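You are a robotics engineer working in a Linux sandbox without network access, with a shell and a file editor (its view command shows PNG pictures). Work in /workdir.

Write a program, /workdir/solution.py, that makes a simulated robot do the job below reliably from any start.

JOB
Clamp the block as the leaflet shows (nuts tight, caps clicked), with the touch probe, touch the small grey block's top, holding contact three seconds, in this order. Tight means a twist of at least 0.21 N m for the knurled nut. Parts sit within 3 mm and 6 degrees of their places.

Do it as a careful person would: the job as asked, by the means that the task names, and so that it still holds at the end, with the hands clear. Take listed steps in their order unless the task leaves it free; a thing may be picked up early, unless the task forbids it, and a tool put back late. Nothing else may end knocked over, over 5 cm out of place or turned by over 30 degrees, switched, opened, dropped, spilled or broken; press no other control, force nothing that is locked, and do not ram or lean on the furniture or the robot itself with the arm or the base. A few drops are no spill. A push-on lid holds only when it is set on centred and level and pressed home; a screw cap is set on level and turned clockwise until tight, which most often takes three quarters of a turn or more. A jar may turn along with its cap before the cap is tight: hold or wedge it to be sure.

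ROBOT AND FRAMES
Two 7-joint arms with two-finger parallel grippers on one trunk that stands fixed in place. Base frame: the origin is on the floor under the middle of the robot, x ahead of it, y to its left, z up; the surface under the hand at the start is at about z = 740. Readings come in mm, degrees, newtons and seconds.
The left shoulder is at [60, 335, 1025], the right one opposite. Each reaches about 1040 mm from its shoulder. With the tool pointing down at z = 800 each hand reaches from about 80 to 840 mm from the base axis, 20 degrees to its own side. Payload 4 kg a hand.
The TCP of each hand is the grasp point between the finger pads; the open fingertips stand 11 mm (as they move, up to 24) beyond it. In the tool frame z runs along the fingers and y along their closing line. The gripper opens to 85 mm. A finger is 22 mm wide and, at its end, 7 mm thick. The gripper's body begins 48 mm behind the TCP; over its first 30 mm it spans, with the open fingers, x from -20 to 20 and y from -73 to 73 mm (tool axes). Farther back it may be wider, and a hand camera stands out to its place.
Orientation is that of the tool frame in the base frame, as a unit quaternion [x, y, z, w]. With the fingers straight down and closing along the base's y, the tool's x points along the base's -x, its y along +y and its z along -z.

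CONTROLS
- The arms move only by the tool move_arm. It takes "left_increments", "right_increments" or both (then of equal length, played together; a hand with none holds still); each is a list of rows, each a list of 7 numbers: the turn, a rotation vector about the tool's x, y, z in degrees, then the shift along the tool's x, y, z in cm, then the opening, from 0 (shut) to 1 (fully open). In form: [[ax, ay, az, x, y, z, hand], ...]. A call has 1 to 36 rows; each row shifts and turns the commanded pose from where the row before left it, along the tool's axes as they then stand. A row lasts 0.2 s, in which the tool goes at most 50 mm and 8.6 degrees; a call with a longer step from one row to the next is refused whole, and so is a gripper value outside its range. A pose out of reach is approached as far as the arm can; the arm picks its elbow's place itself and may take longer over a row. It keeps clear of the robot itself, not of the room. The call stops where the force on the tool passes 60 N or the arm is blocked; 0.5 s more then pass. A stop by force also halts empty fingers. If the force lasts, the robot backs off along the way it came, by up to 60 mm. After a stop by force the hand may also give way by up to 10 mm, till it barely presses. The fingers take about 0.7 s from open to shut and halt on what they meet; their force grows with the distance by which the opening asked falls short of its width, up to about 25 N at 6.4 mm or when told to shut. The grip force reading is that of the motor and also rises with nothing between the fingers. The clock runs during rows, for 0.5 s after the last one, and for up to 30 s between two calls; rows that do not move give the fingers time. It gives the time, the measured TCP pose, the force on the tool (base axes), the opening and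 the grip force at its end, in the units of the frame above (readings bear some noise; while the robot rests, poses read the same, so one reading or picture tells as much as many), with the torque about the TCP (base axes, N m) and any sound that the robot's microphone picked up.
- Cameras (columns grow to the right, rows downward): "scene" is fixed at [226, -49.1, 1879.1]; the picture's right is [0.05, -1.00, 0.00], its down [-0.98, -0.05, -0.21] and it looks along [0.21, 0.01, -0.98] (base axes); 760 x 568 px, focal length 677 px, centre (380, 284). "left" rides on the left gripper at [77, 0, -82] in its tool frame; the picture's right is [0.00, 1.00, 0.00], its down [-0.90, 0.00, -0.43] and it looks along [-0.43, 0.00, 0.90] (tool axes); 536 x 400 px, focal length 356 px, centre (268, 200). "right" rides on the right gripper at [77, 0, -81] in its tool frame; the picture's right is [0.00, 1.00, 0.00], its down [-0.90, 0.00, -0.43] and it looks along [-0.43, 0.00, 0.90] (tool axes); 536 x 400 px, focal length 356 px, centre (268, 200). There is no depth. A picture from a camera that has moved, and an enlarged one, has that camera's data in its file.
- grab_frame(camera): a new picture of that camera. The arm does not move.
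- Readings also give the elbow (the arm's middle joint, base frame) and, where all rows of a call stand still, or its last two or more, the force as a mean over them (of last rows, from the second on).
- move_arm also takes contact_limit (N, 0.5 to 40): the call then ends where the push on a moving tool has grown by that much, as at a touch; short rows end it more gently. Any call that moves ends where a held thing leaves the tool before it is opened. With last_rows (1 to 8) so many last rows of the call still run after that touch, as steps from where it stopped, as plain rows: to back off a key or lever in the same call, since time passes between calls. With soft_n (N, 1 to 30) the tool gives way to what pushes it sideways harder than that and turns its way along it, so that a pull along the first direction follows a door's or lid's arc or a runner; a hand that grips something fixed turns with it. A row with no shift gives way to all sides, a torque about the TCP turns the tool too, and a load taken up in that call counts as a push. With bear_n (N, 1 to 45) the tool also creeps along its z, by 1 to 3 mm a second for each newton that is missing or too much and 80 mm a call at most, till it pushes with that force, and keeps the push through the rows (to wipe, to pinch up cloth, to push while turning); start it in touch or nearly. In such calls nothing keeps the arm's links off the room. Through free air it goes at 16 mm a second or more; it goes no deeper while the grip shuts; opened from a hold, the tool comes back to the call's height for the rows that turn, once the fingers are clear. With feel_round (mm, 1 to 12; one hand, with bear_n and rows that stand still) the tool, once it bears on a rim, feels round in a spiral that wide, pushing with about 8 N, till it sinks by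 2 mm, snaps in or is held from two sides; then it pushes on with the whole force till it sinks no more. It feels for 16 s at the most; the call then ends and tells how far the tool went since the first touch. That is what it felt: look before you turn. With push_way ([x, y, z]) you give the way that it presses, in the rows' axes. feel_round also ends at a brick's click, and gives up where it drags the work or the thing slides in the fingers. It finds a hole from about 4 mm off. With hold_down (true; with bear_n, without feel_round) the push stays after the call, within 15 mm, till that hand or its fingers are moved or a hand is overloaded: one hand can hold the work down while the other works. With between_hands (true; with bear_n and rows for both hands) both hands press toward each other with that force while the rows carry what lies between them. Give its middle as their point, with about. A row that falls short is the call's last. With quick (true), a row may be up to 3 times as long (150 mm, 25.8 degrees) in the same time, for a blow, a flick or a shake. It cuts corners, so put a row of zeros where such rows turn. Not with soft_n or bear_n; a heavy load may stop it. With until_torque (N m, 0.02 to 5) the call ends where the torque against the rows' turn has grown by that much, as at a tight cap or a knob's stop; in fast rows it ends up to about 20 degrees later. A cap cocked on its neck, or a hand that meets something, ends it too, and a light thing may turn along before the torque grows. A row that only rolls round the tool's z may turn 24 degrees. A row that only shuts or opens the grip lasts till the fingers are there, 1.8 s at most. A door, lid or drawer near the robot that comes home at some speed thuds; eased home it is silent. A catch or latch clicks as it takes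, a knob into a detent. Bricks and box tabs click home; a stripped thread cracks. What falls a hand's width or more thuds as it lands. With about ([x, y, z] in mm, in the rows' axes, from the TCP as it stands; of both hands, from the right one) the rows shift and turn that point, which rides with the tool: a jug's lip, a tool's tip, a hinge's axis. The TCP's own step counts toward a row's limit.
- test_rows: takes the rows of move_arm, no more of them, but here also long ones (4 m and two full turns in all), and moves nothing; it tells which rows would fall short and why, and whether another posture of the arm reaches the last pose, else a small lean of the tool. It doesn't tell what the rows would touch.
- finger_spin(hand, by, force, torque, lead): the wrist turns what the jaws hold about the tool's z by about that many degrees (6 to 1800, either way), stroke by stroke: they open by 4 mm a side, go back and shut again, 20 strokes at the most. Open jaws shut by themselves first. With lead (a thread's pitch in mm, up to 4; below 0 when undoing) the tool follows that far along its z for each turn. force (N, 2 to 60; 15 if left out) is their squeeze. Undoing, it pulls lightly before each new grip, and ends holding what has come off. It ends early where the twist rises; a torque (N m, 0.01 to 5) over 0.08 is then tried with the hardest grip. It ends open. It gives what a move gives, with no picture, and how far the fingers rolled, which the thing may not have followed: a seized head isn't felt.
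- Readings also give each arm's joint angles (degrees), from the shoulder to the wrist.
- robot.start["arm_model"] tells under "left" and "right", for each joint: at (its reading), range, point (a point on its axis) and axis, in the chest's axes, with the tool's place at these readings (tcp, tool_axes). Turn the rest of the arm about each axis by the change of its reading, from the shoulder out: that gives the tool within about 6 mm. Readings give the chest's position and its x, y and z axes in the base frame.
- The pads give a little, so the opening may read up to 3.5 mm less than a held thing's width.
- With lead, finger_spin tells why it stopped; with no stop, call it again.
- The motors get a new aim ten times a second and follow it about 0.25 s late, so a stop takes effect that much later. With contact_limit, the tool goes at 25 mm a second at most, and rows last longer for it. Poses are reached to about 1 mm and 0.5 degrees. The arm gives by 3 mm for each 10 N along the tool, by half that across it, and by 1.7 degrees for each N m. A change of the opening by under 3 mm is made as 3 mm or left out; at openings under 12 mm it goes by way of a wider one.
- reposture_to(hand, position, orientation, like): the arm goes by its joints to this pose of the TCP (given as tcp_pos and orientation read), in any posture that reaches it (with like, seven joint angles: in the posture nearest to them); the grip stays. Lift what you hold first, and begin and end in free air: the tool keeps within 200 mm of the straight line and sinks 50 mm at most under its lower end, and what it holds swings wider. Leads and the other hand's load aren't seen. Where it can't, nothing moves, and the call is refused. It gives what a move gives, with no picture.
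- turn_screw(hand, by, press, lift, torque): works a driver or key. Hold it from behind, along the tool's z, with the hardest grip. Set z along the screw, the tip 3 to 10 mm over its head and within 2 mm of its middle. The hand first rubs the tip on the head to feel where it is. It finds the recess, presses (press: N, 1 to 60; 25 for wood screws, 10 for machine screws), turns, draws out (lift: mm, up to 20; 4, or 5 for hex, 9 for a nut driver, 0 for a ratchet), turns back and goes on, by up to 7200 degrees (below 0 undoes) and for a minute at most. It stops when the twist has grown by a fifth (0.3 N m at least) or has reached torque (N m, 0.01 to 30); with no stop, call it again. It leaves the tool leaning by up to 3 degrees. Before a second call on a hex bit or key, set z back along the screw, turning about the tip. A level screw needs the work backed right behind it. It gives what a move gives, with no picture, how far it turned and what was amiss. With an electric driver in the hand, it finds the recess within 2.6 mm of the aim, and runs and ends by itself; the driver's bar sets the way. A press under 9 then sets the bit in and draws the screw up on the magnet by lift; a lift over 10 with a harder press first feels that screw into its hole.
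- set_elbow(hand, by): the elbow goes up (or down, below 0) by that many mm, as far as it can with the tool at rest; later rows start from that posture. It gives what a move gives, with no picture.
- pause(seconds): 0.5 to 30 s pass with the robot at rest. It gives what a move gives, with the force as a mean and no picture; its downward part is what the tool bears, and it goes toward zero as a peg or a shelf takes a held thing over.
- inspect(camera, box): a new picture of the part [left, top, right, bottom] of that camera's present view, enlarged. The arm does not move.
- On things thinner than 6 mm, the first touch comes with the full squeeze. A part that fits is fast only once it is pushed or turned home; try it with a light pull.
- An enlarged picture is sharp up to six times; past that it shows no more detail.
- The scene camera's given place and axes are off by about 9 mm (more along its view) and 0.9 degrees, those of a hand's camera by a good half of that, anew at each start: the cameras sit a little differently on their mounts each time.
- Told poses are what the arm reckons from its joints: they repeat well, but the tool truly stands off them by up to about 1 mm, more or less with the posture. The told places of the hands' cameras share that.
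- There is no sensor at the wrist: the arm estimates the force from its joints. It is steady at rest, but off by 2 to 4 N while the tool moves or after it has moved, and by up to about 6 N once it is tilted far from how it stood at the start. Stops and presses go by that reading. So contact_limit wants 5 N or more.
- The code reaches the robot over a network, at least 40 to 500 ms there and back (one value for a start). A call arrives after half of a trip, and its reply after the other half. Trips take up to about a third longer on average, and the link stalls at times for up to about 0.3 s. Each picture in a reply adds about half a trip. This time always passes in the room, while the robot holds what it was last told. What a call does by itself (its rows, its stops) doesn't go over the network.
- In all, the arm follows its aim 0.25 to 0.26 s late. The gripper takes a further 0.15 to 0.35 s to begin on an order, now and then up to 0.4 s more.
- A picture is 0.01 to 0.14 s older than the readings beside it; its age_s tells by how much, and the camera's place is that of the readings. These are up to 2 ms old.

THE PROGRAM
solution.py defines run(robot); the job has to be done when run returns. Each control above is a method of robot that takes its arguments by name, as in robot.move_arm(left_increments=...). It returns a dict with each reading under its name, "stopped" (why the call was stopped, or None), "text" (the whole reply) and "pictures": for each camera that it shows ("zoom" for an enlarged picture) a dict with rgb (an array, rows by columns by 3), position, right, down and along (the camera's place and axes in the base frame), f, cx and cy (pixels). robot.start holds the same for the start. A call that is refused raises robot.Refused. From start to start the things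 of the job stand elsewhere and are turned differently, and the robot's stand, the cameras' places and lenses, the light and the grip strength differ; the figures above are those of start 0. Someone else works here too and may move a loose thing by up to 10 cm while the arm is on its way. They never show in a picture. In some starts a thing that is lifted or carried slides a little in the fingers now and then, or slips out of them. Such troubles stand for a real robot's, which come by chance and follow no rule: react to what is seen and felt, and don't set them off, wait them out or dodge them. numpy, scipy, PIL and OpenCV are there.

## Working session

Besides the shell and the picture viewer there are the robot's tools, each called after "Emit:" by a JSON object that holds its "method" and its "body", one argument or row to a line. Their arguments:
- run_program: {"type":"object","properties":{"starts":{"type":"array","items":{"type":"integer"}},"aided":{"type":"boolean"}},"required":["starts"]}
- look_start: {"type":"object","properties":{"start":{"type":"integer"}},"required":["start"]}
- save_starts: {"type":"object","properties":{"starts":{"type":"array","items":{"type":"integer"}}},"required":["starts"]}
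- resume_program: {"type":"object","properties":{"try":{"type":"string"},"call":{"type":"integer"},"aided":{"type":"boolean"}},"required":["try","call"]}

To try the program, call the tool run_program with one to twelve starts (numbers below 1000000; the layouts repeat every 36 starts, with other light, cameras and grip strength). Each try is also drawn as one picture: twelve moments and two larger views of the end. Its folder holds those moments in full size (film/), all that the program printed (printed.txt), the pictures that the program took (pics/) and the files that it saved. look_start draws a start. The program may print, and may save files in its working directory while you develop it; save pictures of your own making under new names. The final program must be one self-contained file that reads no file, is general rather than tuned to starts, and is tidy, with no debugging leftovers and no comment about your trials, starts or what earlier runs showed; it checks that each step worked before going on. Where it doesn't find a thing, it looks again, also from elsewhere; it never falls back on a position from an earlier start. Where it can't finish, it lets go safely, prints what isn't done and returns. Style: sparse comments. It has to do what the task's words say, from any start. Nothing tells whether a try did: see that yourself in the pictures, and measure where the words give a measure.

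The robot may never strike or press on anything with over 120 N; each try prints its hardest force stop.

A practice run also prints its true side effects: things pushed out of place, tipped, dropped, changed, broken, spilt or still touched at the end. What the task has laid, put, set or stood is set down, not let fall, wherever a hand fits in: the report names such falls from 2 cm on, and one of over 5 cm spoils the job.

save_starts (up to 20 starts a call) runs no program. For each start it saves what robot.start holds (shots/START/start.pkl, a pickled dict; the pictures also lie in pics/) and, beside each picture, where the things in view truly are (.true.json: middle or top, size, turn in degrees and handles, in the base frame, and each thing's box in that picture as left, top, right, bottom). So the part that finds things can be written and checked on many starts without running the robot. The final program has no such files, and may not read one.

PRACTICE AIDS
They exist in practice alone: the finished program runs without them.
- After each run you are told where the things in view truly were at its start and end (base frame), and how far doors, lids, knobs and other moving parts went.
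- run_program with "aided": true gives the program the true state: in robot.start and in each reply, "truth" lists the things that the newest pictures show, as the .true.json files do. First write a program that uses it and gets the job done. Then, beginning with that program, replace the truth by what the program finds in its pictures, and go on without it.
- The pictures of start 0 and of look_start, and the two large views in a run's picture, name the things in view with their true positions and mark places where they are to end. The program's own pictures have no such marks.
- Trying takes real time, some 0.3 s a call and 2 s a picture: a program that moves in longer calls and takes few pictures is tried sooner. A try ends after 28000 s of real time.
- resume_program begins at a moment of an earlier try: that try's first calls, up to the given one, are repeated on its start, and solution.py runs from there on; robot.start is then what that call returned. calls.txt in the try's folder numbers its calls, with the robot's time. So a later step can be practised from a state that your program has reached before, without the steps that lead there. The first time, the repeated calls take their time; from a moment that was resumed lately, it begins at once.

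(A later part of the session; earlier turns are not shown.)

```bash
cd /workdir && cat src/g_hand.py src/h_arm.py src/i_bench.py
```

```text
# ---------------------------------------------------------------- the gripper

CAMERA_TILT = 25.55
MOUNT = pose((77.0, 0.0, -81.4), turn(Y, -CAMERA_TILT) @ turn(Z, 90))
FULL_GAP = 85.0
EMPTY_GAP = 3.0
PAD_WIDTH = 22.0


def fingertip(gap):
    """How far the fingertips stand beyond the TCP at this opening."""
    return 24.4 - 57.15 + np.sqrt(57.15 ** 2 - (gap / 2 - 5.2) ** 2)


def finger_pieces(gap):
    tip, pieces = fingertip(gap), []
    pad = [(0, 0, 11), (7, 0, 11), (11, 7, 11), (13.5, 24, 11), (14, 38, 11), (0, 38, 11)]
    link = [(0, 37, 14), (15, 36, 14), (28, 43, 19.5), (33, 52, 19.5), (0, 50, 19.5)]
    for side in (-1, 1):
        for section, extra in ((pad, []), (link, [(max(65, 59 + gap / 6), -62, 19.5), (20, -62, 19.5)])):
            rows = [(gap / 2 + out, tip - back, half) for out, back, half in section] + extra
            pieces.append(Piece("black", np.array([(x * half, side * y, z) for y, z, half in rows for x in (-1, 1)])))
    return pieces


@lru_cache(maxsize=None)
def fingers(gap):
    return Shape("fingers", finger_pieces(gap), spacing=2.3)


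HAND_BODY = Shape("hand", [
    box("black", (-20, 20), (-73, 73), (-85, -62)), box("black", (-20, 20), (-40, 40), (-105, -47)),
    box("black", (-57, -20), (-20, 20), (-118, -81)), lathe("black", (-150, 40), (-90, 40), sides=12),
    prism("black", [(30, -118), (66, -93), (88, -81), (98, -103), (75, -118)], (-24, 24)),
    box("black", (30, 78), (-46, 46), (-168, -136)), lathe("black", (-340, 60), (-150, 50), sides=12)], spacing=7)


# ---------------------------------------------------------------- arms

class Mishap(Exception):
    """A step did not go as meant; the work can go on from a new look."""


class Chain:
    """An arm as shoulder, elbow and wrist, with the elbow straight up.

    Its angles are the wrist's bearing, the bends of shoulder and elbow, and the wrist's twist, bend and roll.
    """

    def __init__(self, start, side):
        model = start["arm_model"][side]
        shoulder, elbow, wrist = np.array(model["point"])[[1, 3, 5]]
        links = np.array([elbow - shoulder, wrist - elbow, model["tcp"] - wrist])
        axes = np.array(model["axis"])
        self.shoulder = apply(pose(start["chest position"], np.array(start["chest axes"]).T), shoulder)
        self.upper, self.fore, self.hand = np.linalg.norm(links, axis=1)
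        self.signs = np.sign([axes[0, 2], 1, 1, axes[4] @ links[1], 1, axes[6] @ links[2]])

    def angles(self, tools):
        tools = np.reshape(tools, (-1, 4, 4))
        wrist = tools[:, :3, 3] - self.hand * tools[:, :3, 2] - self.shoulder
        reach, bearing = np.linalg.norm(wrist, axis=1), np.arctan2(wrist[:, 1], wrist[:, 0])
        bend = np.arccos(np.clip((reach ** 2 - self.upper ** 2 - self.fore ** 2) / (2 * self.upper * self.fore), -1, 1))
        lean = np.arccos(wrist[:, 2] / reach) - np.arctan2(self.fore * np.sin(bend), self.upper + self.fore * np.cos(bend))
        rot = Rotation.from_euler("ZY", np.c_[bearing, lean + bend]).inv().as_matrix() @ tools[:, :3, :3]
        return np.degrees(np.c_[bearing, lean, bend, np.arctan2(rot[:, 1, 2], rot[:, 0, 2]),
                                np.arccos(np.clip(rot[:, 2, 2], -1, 1)), np.arctan2(-rot[:, 2, 1], rot[:, 2, 0])])

    def joints(self, tool):
        return np.insert(self.angles(tool)[0] * self.signs, 2, 0)

    def strain(self, tools):
        """How awkward each pose is for the arm; infinite where it is out of reach."""
        _, _, elbow, twist, bend, roll = np.abs(self.angles(tools)).T
        across = -np.sign(self.shoulder[1]) * np.reshape(tools, (-1, 4, 4))[:, 1, 3]
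        within = (elbow > 13) & (elbow < 135) & (twist < 115) & (bend > 12) & (bend < 108) & (roll < 152) & (across < 240)
        return np.where(within, 2 * ramp(elbow, 35, 13) + 2 * ramp(bend, 30, 12) + ramp(twist, 45, 115)
                        + (roll / 120) ** 2 + 3 * ramp(across, 80, 240), np.inf)

    @staticmethod
    def turning(first, last, shares):
        """The tool's rotations on the way between two sets of angles."""
        a = first + np.outer(shares, last - first)
        rot = Rotation.from_euler("ZY", np.c_[a[:, 0], a[:, 1] + a[:, 2]], degrees=True)
        return (rot * Rotation.from_euler("ZYZ", a[:, 3:] + [0, 0, 180], degrees=True)).as_matrix()


def waypoints(start, targets, step, degrees):
    path = [start]
    for target in targets:
        origin = path[-1]
        distance, rotation = apart(origin, target)
        count = max(1, int(np.ceil(max(distance / step, rotation / degrees))))
        path += [blend(origin, target, (i + 1) / count) for i in range(count)]
    return path


def looking(point, distance, yaw=0.0, lean=0.0):
    """The tool pose whose camera sees point from that distance, leaning toward the heading yaw."""
    rot = turn(Z, yaw) @ turn(Y, lean - CAMERA_TILT) @ downward(0) @ MOUNT[:3, :3]
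    return pose(point - distance * rot[:, 2], rot) @ inverse(MOUNT)


class Arm:
    """One arm with its hand camera. Its poses are given in the frame that its pictures agree on."""

    def __init__(self, robot, side):
        self.robot, self.side = robot, side
        self.sign = 1 if side == "left" else -1
        self.chain = Chain(robot.start, side)
        self.lens = robot.start["pictures"][side]
        self.fix, self.shift, self.offsets = np.eye(4), np.zeros(3), []
        self.mat = mat_tone(self.lens["rgb"])
        self.read(robot.start)
        self.resync()
        self.opening = min(self.gap, FULL_GAP)
        self.settled, self.missed, self.load, self.heard = True, (0, 0), None, ""

    def read(self, reply):
        def get(name):
            return np.array(reply[f"{self.side}_{name}"], float)
        self.reply = reply
        self.told = pose(get("tcp_pos"), Rotation.from_quat(get("orientation")).as_matrix())
        self.force, self.torque, self.gap = get("contact_force"), get("ft_torque"), float(get("finger_gap"))

    def send(self, control, **options):
        """Runs a control; returns why it was stopped, or None."""
        try:
            self.read(getattr(self.robot, control)(**options))
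        except self.robot.Refused as refusal:
            raise Mishap(f"{control} was refused: {refusal}")
        self.heard += "".join(line for line in self.reply["text"].splitlines() if line.startswith("heard"))
        return self.reply["stopped"]

    def call(self, control, **options):
        """Runs a control that leaves the arm wherever it ends."""
        stopped = self.send(control, hand=self.side, **options)
        self.resync()
        return stopped

    def bearing(self, seconds):
        """The mean upward force on the tool over a time at rest."""
        self.send("pause", seconds=seconds)
        return self.force[2]

    def angles(self):
        """The chain's angles, with the wrist's roll counted as far as it is truly wound."""
        angles, roll = self.chain.angles(self.aim)[0], self.reply[f"{self.side}_joint angles"][6] * self.chain.signs[5]
        return np.r_[angles[:5], roll + wrap(angles[5] - roll)]

    @property
    def offset(self):
        return self.shift + (np.mean(self.offsets[-30:], 0) if self.offsets else 0)

    @property
    def now(self):
        return shifted(self.told, self.offset)

    @property
    def aim(self):
        return shifted(self.told_aim, self.offset)

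    def resync(self):
        self.told_aim = self.told.copy()

    def on_track(self):
        return self.missed[0] < 6 and self.missed[1] < 1.5

    def glide(self, *targets, step=45.0, degrees=8.0, gap=None, rest=0, **options):
        """Moves in straight lines through targets; returns why it was stopped, or None."""
        if gap is not None:
            self.opening = float(np.clip(gap, 0, FULL_GAP))
        path = waypoints(self.aim, targets or [self.aim], step, degrees)
        path += [path[-1]] * rest
        steps = [inverse(a) @ b for a, b in zip(path, path[1:])]
        rows = [[*map(float, to_rotvec(m[:3, :3])), *map(float, m[:3, 3] / 10), self.opening / FULL_GAP] for m in steps]
        self.settled = rest > 0 or not targets
        for first in range(0, len(rows), 36):
            stopped = self.send("move_arm", **{f"{self.side}_increments": rows[first:first + 36]}, **options)
            self.told_aim = shifted(path[min(first + 36, len(rows))], -self.offset)
            if self.load and (self.gap < EMPTY_GAP or "left the tool" in (stopped or "")):
                self.resync()
                raise Mishap(f"{self.load.shape.name}: slipped out of the hand")
            if stopped:
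                self.resync()
                return stopped
        if "bear_n" in options:
            self.resync()
        elif rest and not options:
            self.missed = apart(self.told, self.told_aim)
            self.told_aim = blend(self.told_aim, self.told, 0.7 if self.on_track() else 1.0)
        return None

    def reposture(self, target):
        told = shifted(target, -self.offset)
        self.call("reposture_to", position=told[:3, 3].tolist(), like=self.chain.joints(target).tolist(),
                  orientation=Rotation.from_matrix(told[:3, :3]).as_quat().tolist())
        self.settled = False

    def camera(self):
        """A blank view from the hand's camera, for telling what would be seen where."""
        told = shifted(self.now, -self.shift) @ MOUNT
        blank = dict(self.lens, position=told[:3, 3], right=told[:3, 0], down=told[:3, 1], along=told[:3, 2])
        return View(blank, self.fix, self.shift)

    def look(self, point=None, radius=0.0):
        """A picture from the hand's camera, enlarged round point if one is given."""
        if not self.settled:
            self.glide()
        if point is None:
            picture = self.robot.grab_frame(camera=self.side)["pictures"][self.side]
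        else:
            whole = self.camera()
            half = np.clip(radius * whole.scale(point) / whole.size[1], 1 / 12, 0.5) * whole.size
            middle = np.clip(whole.project(point), half, whole.size - half)
            box = [int(round(v)) for v in (*(middle - half), *(middle + half))]
            picture = self.robot.inspect(camera=self.side, box=box)["pictures"]["zoom"]
        view = View(picture)
        view.gap = self.gap
        self.offsets.append((view.told @ inverse(MOUNT))[:3, 3] - self.told[:3, 3])
        return self.adopt(view)

    def adopt(self, view):
        """Gives a view what is known of this camera, and masks the fingers in it."""
        view.correct(self.fix, self.shift)
        view.mat = self.mat
        view.free[:] = 1
        strike([view], [Thing(fingers(round(view.gap, 1)), shifted(view.told @ inverse(MOUNT), self.shift))], 3)
        return view


# ---------------------------------------------------------------- what is on the bench

STOCK = {COPPER: 1, PROBE: 1, BLOCK: 1, STRAP: 2, WASHER: 2, POST: 2, BUSH: 2, CAP: 2, NUT: 2, PIN: 4}
FAMILIES = [("copper", (COPPER,)), ("gold", (PROBE,)), ("grey", (BLOCK,)), ("blue", (STRAP,)), ("steel", (WASHER,)),
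            ("red", (POST,)), ("gold", (BUSH, CAP)), ("black", (PIN, NUT))]
FAMILY = {shape: family for _, family in FAMILIES for shape in family}
COLOUR = {family: colour for colour, family in FAMILIES}
SURE = {BLOCK: 1.0, PROBE: 0.4, COPPER: 0.45, STRAP: 0.5, PIN: 0.5, CAP: 0.6}
BOARD_LEAN = 30.0
BOARD_HEIGHT = 270.0


def vote(views, images, grid, z):
    """The mean of the images over the views that see each cell at height z."""
    total = sum(view.level(image * view.free, grid, z) for view, image in zip(views, images))
    return total / (sum(view.level(view.free, grid, z) for view in views) + 0.3)


def peaks(image, radius, count, least):
    rows, columns = np.nonzero((image >= cv2.dilate(image, disc(radius).astype(np.uint8))) & (image > least))
    order = np.argsort(-image[rows, columns])[:count]
    return list(zip(rows[order], columns[order]))


class Bench:
    """The fixture plate, the furniture, the parts that are built in and the loose ones, as the pictures show them."""

    def __init__(self, plate, views):
        self.plate = plate
        centre = plate[:2, 3]
        self.area = Grid((max(centre[0] - 340, 240), centre[1] - 400), centre + (330, 440), 3.0)
        self.furniture = [Thing(PLATE, plate)] + [Thing(STUD, plate @ pose((0, 2 * PITCH * way, 0))) for way in (1, -1)]
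        self.boards = find_boards([view.halved() for view in views], plate)
        self.clutter = Relief([], Grid(self.area.low - (0, 150), centre + (360, 590), 4.0))
        self.parts, self.built, self.leads = [], [], []
        strike(views, self.boards)
        self.recognise(views, {COPPER: 1})
        self.find_furniture(views)
        self.sort_out(views)

    def sort_out(self, views):
        """Looks through views of the whole bench for the parts that are missing."""
        for view in views:
            self.mark_furniture(view)
        strike(views, self.boards + self.built + self.parts)
        self.leads = []
        self.recognise(views, {shape: self.lacks(shape) for shape in STOCK})

    def lacks(self, shape):
        return STOCK[shape] - sum(thing.shape is shape for thing in self.parts + self.built)

    def around(self, point, distance, but=()):
        """The things that come within about that distance of point, seen from above."""
        return [thing for thing in self.furniture + self.built + self.parts + self.boards if thing not in but
                and np.linalg.norm((thing.middle - point)[:2]) < distance + thing.shape.radius]

    def relief(self, point, reach, step, but=()):
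        grid = Grid(point[:2] - reach, point[:2] + reach, step)
        relief = Relief(self.around(point, 1.2 * reach, but), grid)
        relief.heights = np.maximum(relief.heights, self.clutter.at(grid.points(0)))
        return relief

    def ground(self, point, but=()):
        """What a thing near point can rest on."""
        things = [thing for thing in self.around(point, 100, but) if thing.shape not in (STUD, PEG)]
        ground = Relief([thing for thing in things if thing in self.furniture], Grid(point[:2] - 120, point[:2] + 120, 1.0))
        ground.drill(self.holes())
        for thing in things:
            for piece in thing.shape.solids if thing not in self.furniture else []:
                ground.add(piece, thing.pose)
        return ground.widened(-2)

    def free_spots(self, part):
        """Two places on the bare bench with room for a part and a hand, near the middle."""
        hub = np.array([self.plate[0, 3] - 170, self.plate[1, 3] / 2, BENCH_Z])
        relief = self.relief(hub, 400, 5.0, [part])
        points = relief.grid.points(BENCH_Z)
        bare = (relief.heights < BENCH_Z + 1) & (points[..., 0] > 270) & (np.abs(points[..., 1] - self.plate[1, 3]) < 350)
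        room = 5 * ndimage.distance_transform_edt(np.pad(bare, 1))[1:-1, 1:-1] - part.shape.radius
        worth = np.where(room > 6, 100 + np.minimum(room, 60) - 0.15 * np.linalg.norm(points - hub, axis=2), 0)
        return [relief.grid.place(cell) for cell in peaks(worth.astype(np.float32), 10, 2, 0)]

    def find_clutter(self, views):
        """Whatever else stands about, as high as no picture shows the bare bench through it."""
        views = [view.halved() for view in views]
        strike(views, self.furniture + self.parts + self.built, 2)
        grid = self.clutter.grid
        standing = grid.points(0)[..., 0] > 260
        for z in BENCH_Z + np.arange(3, 105, 9):
            seen = sum(view.level(view.free, grid, z) for view in views)
            bare = sum(view.level(view.likeness("floor") * view.free, grid, z) for view in views)
            standing = ndimage.binary_opening(standing & (seen > 0.9) & (bare < 0.6), disc(3))
            self.clutter.heights[standing] = z + 9

    def find_furniture(self, views):
        """The racks, the probe's holder and the can, each by its size among the grey things beside the plate."""
        small = [view.halved() for view in views]
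        for shape, size, level in ((RACK, (176, 172), 8), (RAILS, (144, 128), 8), (HOLDER, (50, 50), 8), (CAN, (52, 52), 96)):
            images = [view.likeness("grey") * ~view.outline(self.furniture, 1) for view in small]
            grey = vote(small, images, self.area, BENCH_Z + level)
            for part in self.parts:
                cv2.fillConvexPoly(grey, cv2.convexHull(self.area.cell(part.corners)[:, ::-1].astype(np.int32)), 0.7)
            cells = np.round(np.array(size[::-1]) / self.area.step).astype(int)
            turns = [self.plate[:3, :3] @ turn(Z, 90 * k) for k in range(4 // shape.turns if shape.turns else 1)]
            fits = []
            for cell in peaks(1.6 * cv2.blur(grey, cells) - cv2.blur(grey, cells + 12), 8, 6, 0.1):
                point = np.r_[self.area.place(cell), BENCH_Z + shape.middle[2]]
                chosen = best_views(views, point, 0.6 * shape.radius, 4)
                if chosen and all(fit.match < 0.45 for fit in fits):
                    thing = scan(shape, chosen, point, turns, (24, 24, 0), 3.0)[0]
                    thing = refine(thing, chosen, reaches=(4, 3, 2), slack=(20, 20, 0, 0, 0, 10))
                    fits.append(judge(thing, [Witness(view, shape, thing.middle, 2) for view in chosen]))
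            for thing in sorted((fit for fit in fits if fit.match > 0.15), key=lambda fit: fit.match)[-1:]:
                self.furniture.append(thing)
                if shape is RACK:
                    self.furniture += [Thing(PEG, thing.pose @ pose(np.add(at, 18 * Z))) for at in RACK_PEGS]
                    self.furniture += [Thing(BOSS, thing.pose @ pose(np.add(at, 18 * Z))) for at in RACK_PEGS[:2]]

    def holes(self):
        racks = [thing.pose for thing in self.furniture if thing.shape is RACK]
        return [self.plate @ pose(at) for at in HOLES] + [rack @ pose(np.add(at, 18 * Z)) for rack in racks for at in RACK_HOLES]

    def mark_furniture(self, view):
        dark = [Thing(HOLE, where) for where in self.holes()] + [thing for thing in self.furniture if thing.shape is HOLDER]
        light = np.log(cv2.blur(view.light, (3, 3)) + 4) - float(view.mat.mean())
        view.plain = np.maximum(view.outline(self.furniture, 1) * ramp(light, -0.55, -0.35), view.outline(dark, 1))

    def blobs(self, shape, colour, views, grid):
        """Places where a colour shows in a patch of about the shape's size, each with its strength; lines count less."""
        images = [np.maximum(view.evidence(colour), 0) for view in views]
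        if colour == "steel":
            images = [image * ~view.outline(self.furniture[:1], 1) for view, image in zip(views, images)]
        size = {COPPER: 14, BLOCK: 14, STRAP: 6, PROBE: 7}.get(shape, 4) / grid.step
        heights, worth = BENCH_Z + np.array([7, 14, 21, 28, 35] + [42, 49] * (shape is PROBE or bool(self.built))), []
        for z in heights:
            votes = vote(views, images, grid, z)
            if shape not in (COPPER, BLOCK, STRAP):
                lines = [cv2.morphologyEx(votes, cv2.MORPH_OPEN, np.ones(box, np.uint8)) for box in ((1, 23), (23, 1))]
                votes -= 0.6 * np.maximum(*lines)
            worth.append(cv2.GaussianBlur(votes, (0, 0), size) - 0.6 * cv2.GaussianBlur(votes, (0, 0), 3 * size))
        best, level = np.max(worth, 0), np.argmax(worth, 0)
        return [(np.r_[grid.place(cell), heights[level[cell]]], best[cell])
                for cell in peaks(best, max(2 * size, 3), 6 if shape.turns else 50, 0.04)]

    def outlines(self, shape, views):
        """Places on the furniture where an upright shape's outline shows, for where its colour does not stand out."""
        found = []
        for top in [thing for thing in self.furniture if thing.shape in (PLATE, RACK, RAILS)]:
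            half = top.shape.pieces[0].corners.max(0)
            lift = 12 * (top.shape is PLATE and bool(self.built))
            for x, y in itertools.product(*[np.arange(30 - end, end + 20, 60) for end in half[:2]]):
                point = apply(top.pose, (x, y, half[2] + shape.middle[2] + lift))
                chosen = best_views(views, point, 30, 4)
                found += scan(shape, chosen, point, [np.eye(3)], (30, 30, max(lift, 6)), 2.0) if chosen else []
        return [(thing.middle, 0.1) for thing in sorted(found, key=lambda thing: -thing.score)[:4]]

    def fit_blob(self, shapes, views, point):
        """The best fit to a blob; of a small part, only as it stands upright."""
        chosen = best_views(views, point, 30 if shapes[0].turns else 12, 3 if shapes[0].turns else 4)
        if not chosen:
            return None
        if shapes[0].turns:
            rough = sketch(shapes[0], chosen, point)
            return self.fit_near(rough, best_views(views, rough.middle, 30, 5) or chosen)
        guesses = [scan(shape, chosen, point, [np.eye(3)], (6, 6, 8), 2.0)[0] for shape in shapes]
        fits = [polish([guess], chosen, 1, self.ground(point), self.around(point, 40))
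                for guess in guesses if guess.score > 1.5 * guess.shape.radius]
        return max(fits, key=lambda thing: thing.score, default=None)

    def fit_near(self, guess, views):
        """The best fit of a large part that lies about as guessed, or end for end."""
        shape, axis = guess.shape, 2 if guess.shape is PROBE else 0
        ways = [rot for rot in attitudes(shape) if abs(rot[:2, axis] @ unit(guess.pose[:2, axis])) > 0.92
                and (shape is not PROBE or rot[:, 2] @ guess.pose[:3, 2] > 0)]
        return polish(scan(shape, views, guess.middle, ways, (9, 9, 9), 3.0), views, 2,
                      self.ground(guess.middle, [guess]), self.around(guess.middle, 80, [guess]), 6.0)

    def fit_any_way(self, family, views, point):
        """The best fit of any of some round shapes near point, whatever way it lies."""
        ground, others, fits = self.ground(point), self.around(point, 60), []
        small = [view.around(point, 45, 1.0) for view in views]
        blobs = self.blobs(family[0], COLOUR[family], small, Grid(point[:2] - 30, point[:2] + 33, 3.0))
        seeds = [seed for seed, _ in blobs if np.linalg.norm(seed - point) > 5
                 and all(part.distance(seed) > 3 for part in self.parts + self.built)]
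        for seed in [point] + seeds[:2]:
            if all(fit.match < 0.55 for fit in fits):
                fits += [polish(scan(shape, views, seed, attitudes(shape), (4, 4, 6), 2.0), views, 4, ground, others) for shape in family]
        return max(fits, key=lambda thing: thing.score)

    def candidates(self, colour, family, views, small):
        yield from self.blobs(family[0], colour, small, self.area)
        if family[-1] in (WASHER, NUT):
            yield from self.outlines(family[-1], views)

    def recognise(self, views, wanted):
        """Adds what is surely there of the wanted parts and strikes it from the views; keeps other blobs as leads."""
        small = [view.halved() for view in views]
        for colour, family in FAMILIES:
            count, new, leads = sum(wanted.get(shape, 0) for shape in family), [], []
            for point, strength in self.candidates(colour, family, views, small) if count > 0 else []:
                if len(new) == count:
                    break
                if any(thing.distance(point) < 4 for thing in new):
                    continue
                thing = self.fit_blob(family, views, point)
                sure = thing and thing.match > SURE.get(thing.shape, 0.66) and wanted.get(thing.shape, 0) > 0
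                if sure and not any(overlap(thing, other) for other in new + self.parts + self.built):
                    new.append(thing)
                else:
                    leads.append((strength + (max(thing.match - 0.2, 0) if thing else 0), family, point))
            strike(views + small, new)
            self.parts += new
            self.leads += [lead for lead in leads if len(new) < count and all(thing.distance(lead[2]) > 4 for thing in new)]
        self.leads.sort(key=lambda lead: -lead[0])


def sketch(shape, views, point):
    """A first guess at a large part from a point in its coloured patch."""
    if shape is PROBE:
        fits = [scan(shape, views, point - 49 * ways[0][:, 2], ways, (4, 4, 8), 4.0)[0]
                for ways in np.reshape(attitudes(shape), (-1, 6, 3, 3))[:, ::2]]
        return max(fits, key=lambda thing: thing.score)
    level = [rot for rot in attitudes(shape) if rot[2, 2] > 0.999]
    if shape is BLOCK:
        return scan(shape, views, np.r_[point[:2], BENCH_Z + 38], level, (40, 40, 8), 4.0)[0]
    return scan(shape, views, point, level, (28, 28, 4), 4.0)[0]


def find_boards(views, plate):
    """The boards that lean back behind the plate, from where their paper begins."""
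    grid = Grid(plate[:2, 3] + (100, -700), plate[:2, 3] + (420, 750), 3.0)
    paper = vote(views, [view.likeness("paper") for view in views], grid, BENCH_Z) > 0.35
    paper = cv2.morphologyEx(paper.astype(np.uint8), cv2.MORPH_CLOSE, disc(2).astype(np.uint8))
    labels, count = ndimage.label(paper)
    boards = []
    for label in range(1, count + 1):
        mask = labels == label
        columns = np.nonzero(mask.any(0))[0]
        if mask.sum() * grid.step ** 2 < 4000 or len(columns) < 20:
            continue
        front = grid.place(np.c_[mask.argmax(0)[columns], columns])
        pairs = [(a, b) for a, b in itertools.combinations(front[::4], 2) if abs(b[0] - a[0]) < 0.3 * (b[1] - a[1])]
        edge = max((front[np.abs((front - a) @ unit((b - a)[::-1] * [1, -1])) < 4] for a, b in pairs), key=len, default=front)
        line, ends = np.polyfit(edge[:, 1], edge[:, 0], 1), edge[[0, -1], 1]
        where = pose((np.polyval(line, ends.mean()), ends.mean(), BENCH_Z), turn(Z, -np.degrees(np.arctan(line[0]))))
        depth, half = BOARD_HEIGHT * np.tan(np.radians(BOARD_LEAN)), (ends[1] - ends[0]) / 2 + 8
        side = [(-2, 0), (depth, BOARD_HEIGHT), (depth + 60, BOARD_HEIGHT), (depth + 60, 0)]
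        boards.append(Thing(Shape("board", [prism("paper", side, (-half, half))]), where))
    return boards


def overlap(one, other):
    """Whether two things take up the same room."""
    for a, b in ((one, other), (other, one)):
        points = apply(inverse(b.pose) @ a.pose, 0.8 * a.shape.faces[:, :3] + 0.2 * a.shape.middle)
        if np.mean(b.shape.distance(points) < -1) > 0.08:
            return True
    return False
```

```bash
cd /workdir && cat src/j_plan.py src/k_scout.py
```

```text
# ---------------------------------------------------------------- grips and plans

BANDS = {PIN: (15, 35, 16), POST: (15.5, 26.2, 19), BUSH: (0.5, 10.9, 17.6), WASHER: (0.4, 3.6, 22.6),
         NUT: (6, 15.4, 30.4), CAP: (0, 13, 16), PROBE: (48, 72, 25.4)}
MARGINS = ((1, 5.0), (2.5, 2.0), (6, 0.0))
HOP_COST = 10.0
TRAVEL_Z = BENCH_Z + 80

Grip = namedtuple("Grip", "tool width cost firm", defaults=[0.0, True])
Hold = namedtuple("Hold", "cost tool opening rise")
Hop = namedtuple("Hop", "cost arm grip start pick end place")
NO_HOP = Hop(np.inf, *[None] * 6)


def grip_at(point, depth, width, tilt=0, yaw=0, cost=0.0):
    """A way to hold a shape: the pads close on point, which lies depth behind their tips."""
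    rot = turn(Z, yaw) @ turn(Y, tilt) @ downward(0)
    return Grip(pose(point + rot[:, 2] * (depth - fingertip(width)), rot), width, cost)


def round_grips(shape):
    low, high, width = BANDS[shape]
    axis = np.linspace(low, high, 20)[:, None] * Z
    for tilt, height, depth in itertools.product(range(-165, 181, 15), np.linspace(low, high, 5), (2.6, 5, 8, 12)):
        grip = grip_at(height * Z, depth, width, tilt)
        x, _, z = apply(inverse(grip.tool), axis).T
        inside = np.minimum(PAD_WIDTH / 2 - np.abs(x), fingertip(width) - z)
        contact = np.mean(inside > 0) * (high - low)
        if shape is PROBE and (depth < 8 or np.abs(apply(inverse(grip.tool), shape.pieces[-1].corners)[:, 0]).min() < 23):
            continue
        if contact > min(5, 0.75 * (high - low)):
            yield grip._replace(cost=0.25 * max(min(high - low, 14) - contact, 0) + 1.3 * max(6 - inside.max(), 0))


@lru_cache(maxsize=None)
def grips(shape):
    if shape in BANDS:
        return list(round_grips(shape))
    if shape is COPPER:
        return [grip_at((x, 0, 6), 5, 52, cost=abs(x) / 8) for x in range(-30, 31, 10)]
    if shape is STRAP:
        return [grip_at((x, 0, 11.8), 9.8 - abs(tilt) / 7, 22, tilt, yaw, abs(x + 4) / 8 + abs(tilt) / 10)
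                for x in (-28, -16, -4, 8) for tilt in (-30, -15, 0, 15, 30) for yaw in (0, 180)]
    return [grip_at(58 * Z, 27, width, tilt, yaw, yaw / 30) for tilt in (-30, -15, 0, 15, 30) for yaw, width in ((0, 20), (90, 40))]


def pinches(part):
    """Ways to take a part between the pads as it happens to lie, whatever it does when they close."""
    corners, found = part.corners - part.middle, []
    for yaw, tilt, depth in itertools.product(range(0, 360, 10), (0, -20, 20, -40, 40), (0, 3, 6)):
        across = turn(Z, yaw) @ Y
        low, high = (corners @ across).min(), (corners @ across).max()
        if high - low < 70:
            grip = grip_at(part.middle + across * (low + high) / 2, depth, round(high - low), tilt, yaw)
            found.append(Grip(inverse(part.pose) @ grip.tool, grip.width, grip.width / 3 + 6 - depth, False))
    return found


@lru_cache(maxsize=None)
def symmetries(shape):
    """The motions that leave a shape as it was, as far as a grip can tell."""
    count = 24 if shape in BANDS else shape.turns
    rolls = [pose(rot=turn(Z, 360 * k / count)) for k in range(count)]
    flip = pose(shape.height * Z, turn(Y, 180))
    return np.array(rolls + [flip @ roll for roll in rolls if shape in (BUSH, WASHER)])


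@lru_cache(maxsize=None)
def finger_points(width):
    """Points on the fingers as they close on that width from a little wider."""
    closed, opened = (fingers(gap).edges[:, :3] for gap in (width, width + 5))
    points = np.r_[closed[closed[:, 2] > fingertip(width) - 8], opened + (fingertip(width) - fingertip(width + 5)) * Z]
    near = points[:, 2] > fingertip(width) - 14
    return np.r_[points[near], points[~near][::2]]


BODY_POINTS = np.r_[HAND_BODY.edges[:, :3], HAND_BODY.faces[:, :3]]
BODY_POINTS = np.r_[BODY_POINTS[BODY_POINTS[:, 2] > -125], BODY_POINTS[BODY_POINTS[:, 2] <= -125][::4]]


def placed(tools, points):
    """The points at each of several poses."""
    return points @ tools[:, :3, :3].transpose(0, 2, 1) + tools[:, None, :3, 3]


def squared(thing):
    """The pose of a round thing rolled so that its y is level."""
    if thing.shape not in BANDS:
        return thing.pose
    axis = thing.pose[:3, 2]
    y = unit(np.cross(Z, axis)) if abs(axis[2]) < 0.9999 else unit(np.cross(axis, X))
    return pose(thing.pose[:3, 3], np.c_[np.cross(y, axis), y, axis])


class Stance:
    """A part at rest, with the cost of each way to hold it there.

    It may be let go up to drop mm higher where the fingers lack room; with plumb only a straight grip will do.
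    ways gives grips and poses of the part in place of its shape's own grips and symmetries.
    """

    def __init__(self, thing, bench, arms, but=(), drop=1.0, plumb=False, ways=None):
        self.thing, self.drop = thing, drop
        self.grips, poses = ways or (grips(thing.shape), squared(thing) @ symmetries(thing.shape))
        self.tools = poses @ np.array([grip.tool for grip in self.grips])[:, None]
        tilt = np.degrees(np.arccos(np.clip(-self.tools[..., 2, 2], -1, 1)))
        slant = np.degrees(np.arcsin(np.clip(np.abs(self.tools[..., 2, 1]), 0, 1)))
        usable = (tilt < (3 if plumb else 63)) & (slant < 32)
        raised = self.tools[usable]
        raised[:, 2, 3] = np.maximum(raised[:, 2, 3] + 60, TRAVEL_Z + 45)
        again = sum(4.0 * (np.abs(self.tools[usable][:, :3, 1] @ line) > 0.9) for line in thing.failed)
        self.costs = {arm: np.full(usable.shape, np.inf) for arm in arms}
        for arm in arms if usable.any() else []:
            strain = np.maximum(arm.chain.strain(self.tools[usable]), arm.chain.strain(raised))
            self.costs[arm][usable] = strain + (tilt[usable] / 25) ** 2 + slant[usable] / 6 + again
        self.bench, self.but, self.rooms = bench, but, {}

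    @cached_property
    def reliefs(self):
        fine, coarse = (self.bench.relief(self.thing.middle, reach, step, self.but) for reach, step in ((130, 1.0), (400, 4.0)))
        return [fine.widened(margin) for margin, _ in MARGINS], coarse.widened(8)

    def room(self, index):
        """For each roll of a grip: the cost of tight room, the room beside the fingers and the height to let go at."""
        if index not in self.rooms:
            fine, coarse = self.reliefs
            rolls = np.nonzero(np.isfinite(np.min([cost[index] for cost in self.costs.values()], 0)))[0]
            tools = self.tools[index, rolls]
            pads = placed(tools, finger_points(self.grips[index].width))
            body = 7 - coarse.above(placed(tools, BODY_POINTS))
            table = np.full((self.tools.shape[1], 3), np.inf)
            for relief, (margin, cost) in zip(fine, MARGINS):
                spare = relief.above(pads)
                rise = np.maximum(np.maximum(0.8 - spare, body), 0)
                cost = np.where(rise <= self.drop, cost + 0.7 * rise + ramp(spare, 2.0, 0.8), np.inf)
                better = cost < table[rolls, 0]
                table[rolls[better]] = np.c_[cost, np.full(len(cost), margin), rise][better]
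            self.rooms[index] = table
        return self.rooms[index]

    def hold(self, arm, index):
        room = self.room(index)
        roll = np.argmin(self.costs[arm][index] + room[:, 0])
        return Hold(self.costs[arm][index, roll] + room[roll, 0], self.tools[index, roll],
                    self.grips[index].width + 4 + 1.2 * room[roll, 1], room[roll, 2])


def best_hop(start, end, limit=np.inf):
    """The easiest way for one hand to take a part from one stance to another."""
    bounds = [(bound + start.grips[index].cost + HOP_COST, arm, index) for arm in start.costs
              for index, bound in enumerate(start.costs[arm].min(1) + end.costs[arm].min(1)) if bound < np.inf]
    best = NO_HOP
    for bound, arm, index in sorted(bounds, key=lambda entry: entry[0]):
        if bound >= min(best.cost, limit):
            break
        pick = start.hold(arm, index)
        if pick.cost < np.inf:
            place, grip = end.hold(arm, index), start.grips[index]
            cost = pick.cost + place.cost + grip.cost + HOP_COST
            if cost < best.cost:
                best = Hop(cost, arm, grip, start.thing, pick, end.thing, place)
    return best


def resting(shape, spot, rot):
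    where = pose(rot=rot)
    thing = Thing(shape, where)
    return Thing(shape, shifted(where, np.r_[spot - thing.middle[:2], BENCH_Z - thing.corners[:, 2].min()]))


def rests(bench, arms, part):
    """Stances for a part on free places of the bench."""
    shape = part.shape
    ways = [turn(Z, yaw) for yaw in range(0, 360 // shape.turns, 45)] if shape.turns else [np.eye(3)]
    if shape in BANDS:
        ways = ways[:shape is not PROBE] + [turn(Z, yaw) @ turn(Y, 90) for yaw in range(0, 360, 45)] * (shape is not WASHER)
    return [Stance(resting(shape, spot, rot), bench, arms, [part], 1.0 if shape is PIN or shape.turns else 5.0)
            for spot in bench.free_spots(part) for rot in ways]


def rests_as_held(bench, arms, part, ways):
    """Stances for a part on free places of the bench, tilted as it is, for the given grips."""
    stances = []
    for spot in bench.free_spots(part):
        things = [resting(part.shape, spot, turn(Z, yaw) @ part.pose[:3, :3]) for yaw in range(0, 360, 30)]
        stances.append(Stance(things[0], bench, arms, [part], 15.0, ways=(ways, np.array([thing.pose for thing in things]))))
    return stances


def goal(hop):
    """The pose in which a hop leaves its part."""
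    return hop.place.tool @ inverse(hop.pick.tool) @ hop.start.pose


def cheapest(hops):
    return min(hops, key=lambda hop: hop.cost, default=NO_HOP)


def plan(bench, arms, part, end):
    """The first hop of the easiest way to bring a part to a stance, with the cost of the whole way."""
    start = Stance(part, bench, arms, [part])
    best = best_hop(start, end)
    if best.cost < 2 * HOP_COST + 2:
        return best
    vias = rests(bench, arms, part)
    firsts, lasts = [best_hop(start, via) for via in vias], [best_hop(via, end) for via in vias]
    for first, last in zip(firsts, lasts):
        if first.cost + last.cost < best.cost:
            best = first._replace(cost=first.cost + last.cost)
    pairs = sorted(itertools.product(range(len(vias)), repeat=2), key=lambda pair: firsts[pair[0]].cost + lasts[pair[1]].cost)
    for one, other in pairs:
        ends = firsts[one].cost + lasts[other].cost
        if ends + HOP_COST < best.cost:
            cost = ends + best_hop(vias[one], vias[other], best.cost - ends).cost
            if cost < best.cost:
                best = firsts[one]._replace(cost=cost)
    return best


# ---------------------------------------------------------------- moving about and looking

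STATIONS = [(-70, 70, 400, 0, 5), (-190, 60, 450, 0, 25.5), (0, 0, 280, -75, 25.5), (0, 0, 280, 75, 25.5),
            (0, 0, 280, 0, -12), (70, 40, 400, 0, 0), (180, 110, 410, 0, -10), (180, 330, 410, 0, -10),
            (50, 300, 400, 0, 0), (-70, 300, 400, 0, 10), (-200, 300, 440, 0, 25.5)]
SIGHT_LINES = [turn(Z, yaw) @ turn(Y, lean) @ Z for lean, count in ((36, 12), (18, 6)) for yaw in range(0, 360, 360 // count)]
CLOSE_MATCH = 0.42


def hand_points(arm, gap=None):
    """Points on the hand at some opening, or as it is with its load."""
    points = np.r_[fingers(round(gap or min(arm.gap, 30))).edges[::3, :3], fingers(FULL_GAP).corners[:0 if gap else None], BODY_POINTS]
    return points if gap or not arm.load else np.r_[points, apply(arm.load.pose, arm.load.shape.edges[:, :3])]


class Scout:
    """Both arms, one at work at a time, and what their cameras find."""

    def __init__(self, robot):
        self.arms = [Arm(robot, side) for side in SIDES]
        self.busy, self.bench, self.stale = None, None, False
        self.rounds, self.duds = 0, []

    def detour(self):
        """A shift that makes each round of the bench look from other places."""
        self.rounds += 1
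        return 45 * (self.rounds > 1) * turn(Z, 137 * self.rounds) @ X

    def sky(self):
        """The lowest height for a hand on its way."""
        centre = np.array([550.0, 0, 0])
        sky = self.bench.relief(centre, 800, 8.0).widened(12) if self.bench else Relief([], Grid((0, 0), (1, 1), 1.0))
        sky.heights = np.maximum(sky.heights + 8, TRAVEL_Z)
        return sky

    def airway(self, arm, target):
        """Poses from over the hand to over target that keep above everything."""
        start, sky, points = arm.aim, self.sky(), hand_points(arm)
        first, last = arm.angles(), arm.chain.angles(target)[0]
        shares = np.linspace(0, 1, 2 + int(max(apart(start, target)[0] / 42, np.abs(last - first).max() / 7.5)))
        tools = np.array([pose(blend(start, target, share)[:3, 3], rot)
                          for share, rot in zip(shares, arm.chain.turning(first, last, shares))])
        ways = []
        for pull in (0, 100, 200):
            way = tools.copy()
            way[:, 0, 3] -= pull * np.sin(np.pi * shares)
            heights = way[:, 2, 3] - np.minimum(sky.above(placed(way, points)), 0)
            way[:, 2, 3] = heights
            way[1:-1, 2, 3] = ndimage.maximum_filter1d(heights, 3)[1:-1]
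            ways.append((pull / 2 + way[:, 2, 3].max() + 100 * np.sum(arm.chain.angles(way)[:, 2] < 8), way))
        return min(ways, key=lambda entry: entry[0])[1]

    def rise(self, arm):
        """Straight up to where the hand is free."""
        lack = -self.sky().above(apply(arm.aim, hand_points(arm)))
        if lack > 3:
            self.go(arm, shifted(arm.aim, lack * Z), step=25)

    def go(self, arm, *targets, **options):
        stopped = arm.glide(*targets, **options)
        if stopped:
            raise Mishap(f"the {arm.side} arm was stopped: {stopped}")

    def travel(self, arm, target, gap=None):
        """To target if that is in free air, else to over it."""
        if self.busy not in (None, arm):
            self.park(self.busy)
        self.busy = arm
        self.rise(arm)
        way = self.airway(arm, target)
        self.go(arm, *way[1:], step=49, degrees=8.5, gap=gap, rest=1)
        if not arm.on_track():
            note("off track", arm.side, arm.missed, arm.reply["text"].splitlines()[-3:], arm.reply[arm.side + "_joint angles"], arm.chain.joints(way[-1]))  #dev
            self.go(arm, way[-1], rest=1)
        if not arm.on_track():
            self.go(arm, shifted(arm.aim, 60 * Z))
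            arm.reposture(shifted(way[-1], 60 * Z))
            self.go(arm, way[-1], rest=1)

    def parking(self, arm):
        return looking(np.array([400, 480 * arm.sign, BENCH_Z]), 420, 0, 20)

    def park(self, arm):
        self.travel(arm, self.parking(arm))
        self.busy = None

    def tour(self, arm, centre):
        """Views of this arm's half of the bench."""
        views = []
        for x, y, distance, yaw, lean in STATIONS:
            tools = [looking(centre + (x - back, arm.sign * (y + back), 0), distance, arm.sign * yaw, lean) for back in (0, 20, 40, 60, 80)]
            for tool in [tool for tool, strain in zip(tools, arm.chain.strain(tools)) if strain < np.inf][:1]:
                self.travel(arm, tool, FULL_GAP)
                views.append(arm.look())
        return views

    def seek_plate(self, arm, detour):
        for x, y in ((520, 80), (520, -60), (520, 220), (620, 80), (420, 80)):
            tool = looking(detour + (x, y, BENCH_Z), 420)
            if arm.chain.strain(tool) < np.inf:
                self.travel(arm, tool)
                plate, share = find_plate(arm.look())
                if share > 0.72:
                    return plate
        raise Mishap("the fixture plate was not found")

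    def survey(self):
        """Finds the plate, corrects both cameras by its holes and takes in the bench."""
        for arm in self.arms:
            arm.reposture(self.parking(arm))
        detour, views = self.detour(), []
        plate = self.seek_plate(self.arms[0], detour)
        for arm in self.arms:
            own = self.tour(arm, plate[:3, 3] + detour)
            fit = calibrate(own, plate)
            if fit is None:
                raise Mishap(f"the {arm.side} camera does not make out the plate's holes")
            plate = plate if views else shifted(fit[1], (plate[2, 3] - fit[1][2, 3]) * Z)
            arm.fix, arm.shift = fit[0], plate[:3, 3] - fit[1][:3, 3]
            arm.mat = np.median([mat_tone(view.rgb) for view in own], 0)
            views += [arm.adopt(view) for view in own]
        note("plate", plate[:3, 3], heading(plate[:3, 0]), arm.shift)  #dev
        self.bench = Bench(plate, views)
        note("survey", self.bench.parts, self.bench.furniture[3:4] + self.bench.furniture[12:])  #dev
        self.follow_leads()
        self.bench.find_clutter(views)
        return True

    def search(self):
        """Looks over the whole bench again, for things that were moved or lost."""
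        bench, detour, views = self.bench, self.detour(), []
        for arm in sorted(self.arms, key=lambda arm: arm is not self.busy):
            views += self.tour(arm, bench.plate[:3, 3] + detour)
        for part in list(bench.parts):
            witnesses = [Witness(view, part.shape, part.middle, 2) for view in best_views(views, part.middle, part.shape.radius, 4)]
            if witnesses and judge(part, witnesses, bench.around(part.middle, 60, [part])).match < 0.2:
                note("gone", part)  #dev
                bench.parts.remove(part)
        bench.sort_out(views)
        self.follow_leads()
        self.stale = False
        note("search", bench.parts, {s.name: bench.lacks(s) for s in STOCK if bench.lacks(s)})  #dev

    def follow_leads(self):
        """Examines the likeliest places for what is missing; those that were in vain before come last."""
        bench = self.bench
        for _, family in FAMILIES:
            tries = 3 + sum(bench.lacks(shape) for shape in family)
            points = [lead[2] for lead in bench.leads if lead[1] == family]
            points.sort(key=lambda point: sum(kind == family and np.linalg.norm((point - dud)[:2]) < 12 for kind, dud in self.duds))
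            for point in points:
                if tries and sum(bench.lacks(shape) for shape in family) > 0 and all(part.distance(point) > 4 for part in bench.parts):
                    tries -= 1
                    if not self.examine(family, point):
                        self.duds.append((family, point))

    def vantages(self, point):
        """Tool poses that look at point from several sides, each with its arm, line of sight and worth."""
        relief, sky, found = self.bench.relief(point, 130, 3.0), self.sky(), []
        spots = point + np.r_[9 * circle(6), [[0, 0, 0]]]
        for line in SIGHT_LINES:
            clear = np.mean(relief.above(spots[:, None] + np.arange(14, 130, 3)[:, None] * line) > 0)
            for arm, yaw, distance in itertools.product(self.arms, (-60, -30, 0, 30, 60), (270, 330)):
                camera = downward(heading(point - arm.chain.shoulder) + yaw) @ MOUNT[:3, :3]
                off = to_rotvec(swing(camera[:, 2], -line))
                rot = from_rotvec(off - unit(off) * min(np.linalg.norm(off), 17)) @ camera
                found.append((arm, pose(point + distance * line, rot) @ inverse(MOUNT), line, 12 * clear - distance / 100 - line[2] * 10))
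        tools = np.array([entry[1] for entry in found])
        free = sky.above(placed(tools, np.r_[BODY_POINTS, fingers(FULL_GAP).corners])) >= 0
        strains = {arm: arm.chain.strain(tools) for arm in self.arms}
        return [(arm, tool, line, worth - strains[arm][k] / 2) for k, (arm, tool, line, worth) in enumerate(found)
                if free[k] and strains[arm][k] < np.inf]

    def close_views(self, point, radius, count=3):
        choices, views = self.vantages(point), []

        def worth(choice):
            arm, tool, line, merit = choice
            distance, rotation = apart(arm.aim, tool)
            unlike = min([angle(line, view.eye - point) for view in views] + [50])
            return merit + unlike / 4 - max(distance / 225, rotation / 40) - 3 * (arm is not self.busy)
        for _ in range(count if choices else 0):
            arm, tool = max(choices, key=worth)[:2]
            self.travel(arm, tool, FULL_GAP)
            views.append(arm.look(point, radius))
        return views

    def examine(self, family, point, known=None):
        """Looks closely at what lies near point and enters it among the parts; None if it is none of the family."""
        bench, large = self.bench, family[0].turns > 0
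        if known in bench.parts:
            bench.parts.remove(known)
        stale, self.stale = self.stale, self.stale or known is not None
        views = self.close_views(point, family[0].radius * (1.25 if known else 1.7) if large else 36)
        if not views:
            return None
        for view in views:
            bench.mark_furniture(view)
        if large:
            thing = bench.fit_near(known or sketch(family[0], views, point), views)
        else:
            thing = bench.fit_any_way(family, views, point)
        note("examine", point, thing, [round(angle(view.eye - point, Z)) for view in views], show=(views, [thing], point, 80 if large else 32))  #dev
        if thing.match < CLOSE_MATCH - 0.1 * large or any(overlap(thing, other) for other in bench.built):
            return None
        rivals = [part for part in bench.parts if overlap(thing, part)]
        if any(rival.examined and rival.match > thing.match for rival in rivals):
            return None
        bench.parts = [part for part in bench.parts if part not in rivals] + [thing]
        thing.examined, self.stale = True, stale
        if known and np.linalg.norm(thing.middle - known.middle) < 3:
            thing.failed = known.failed
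        return thing
```

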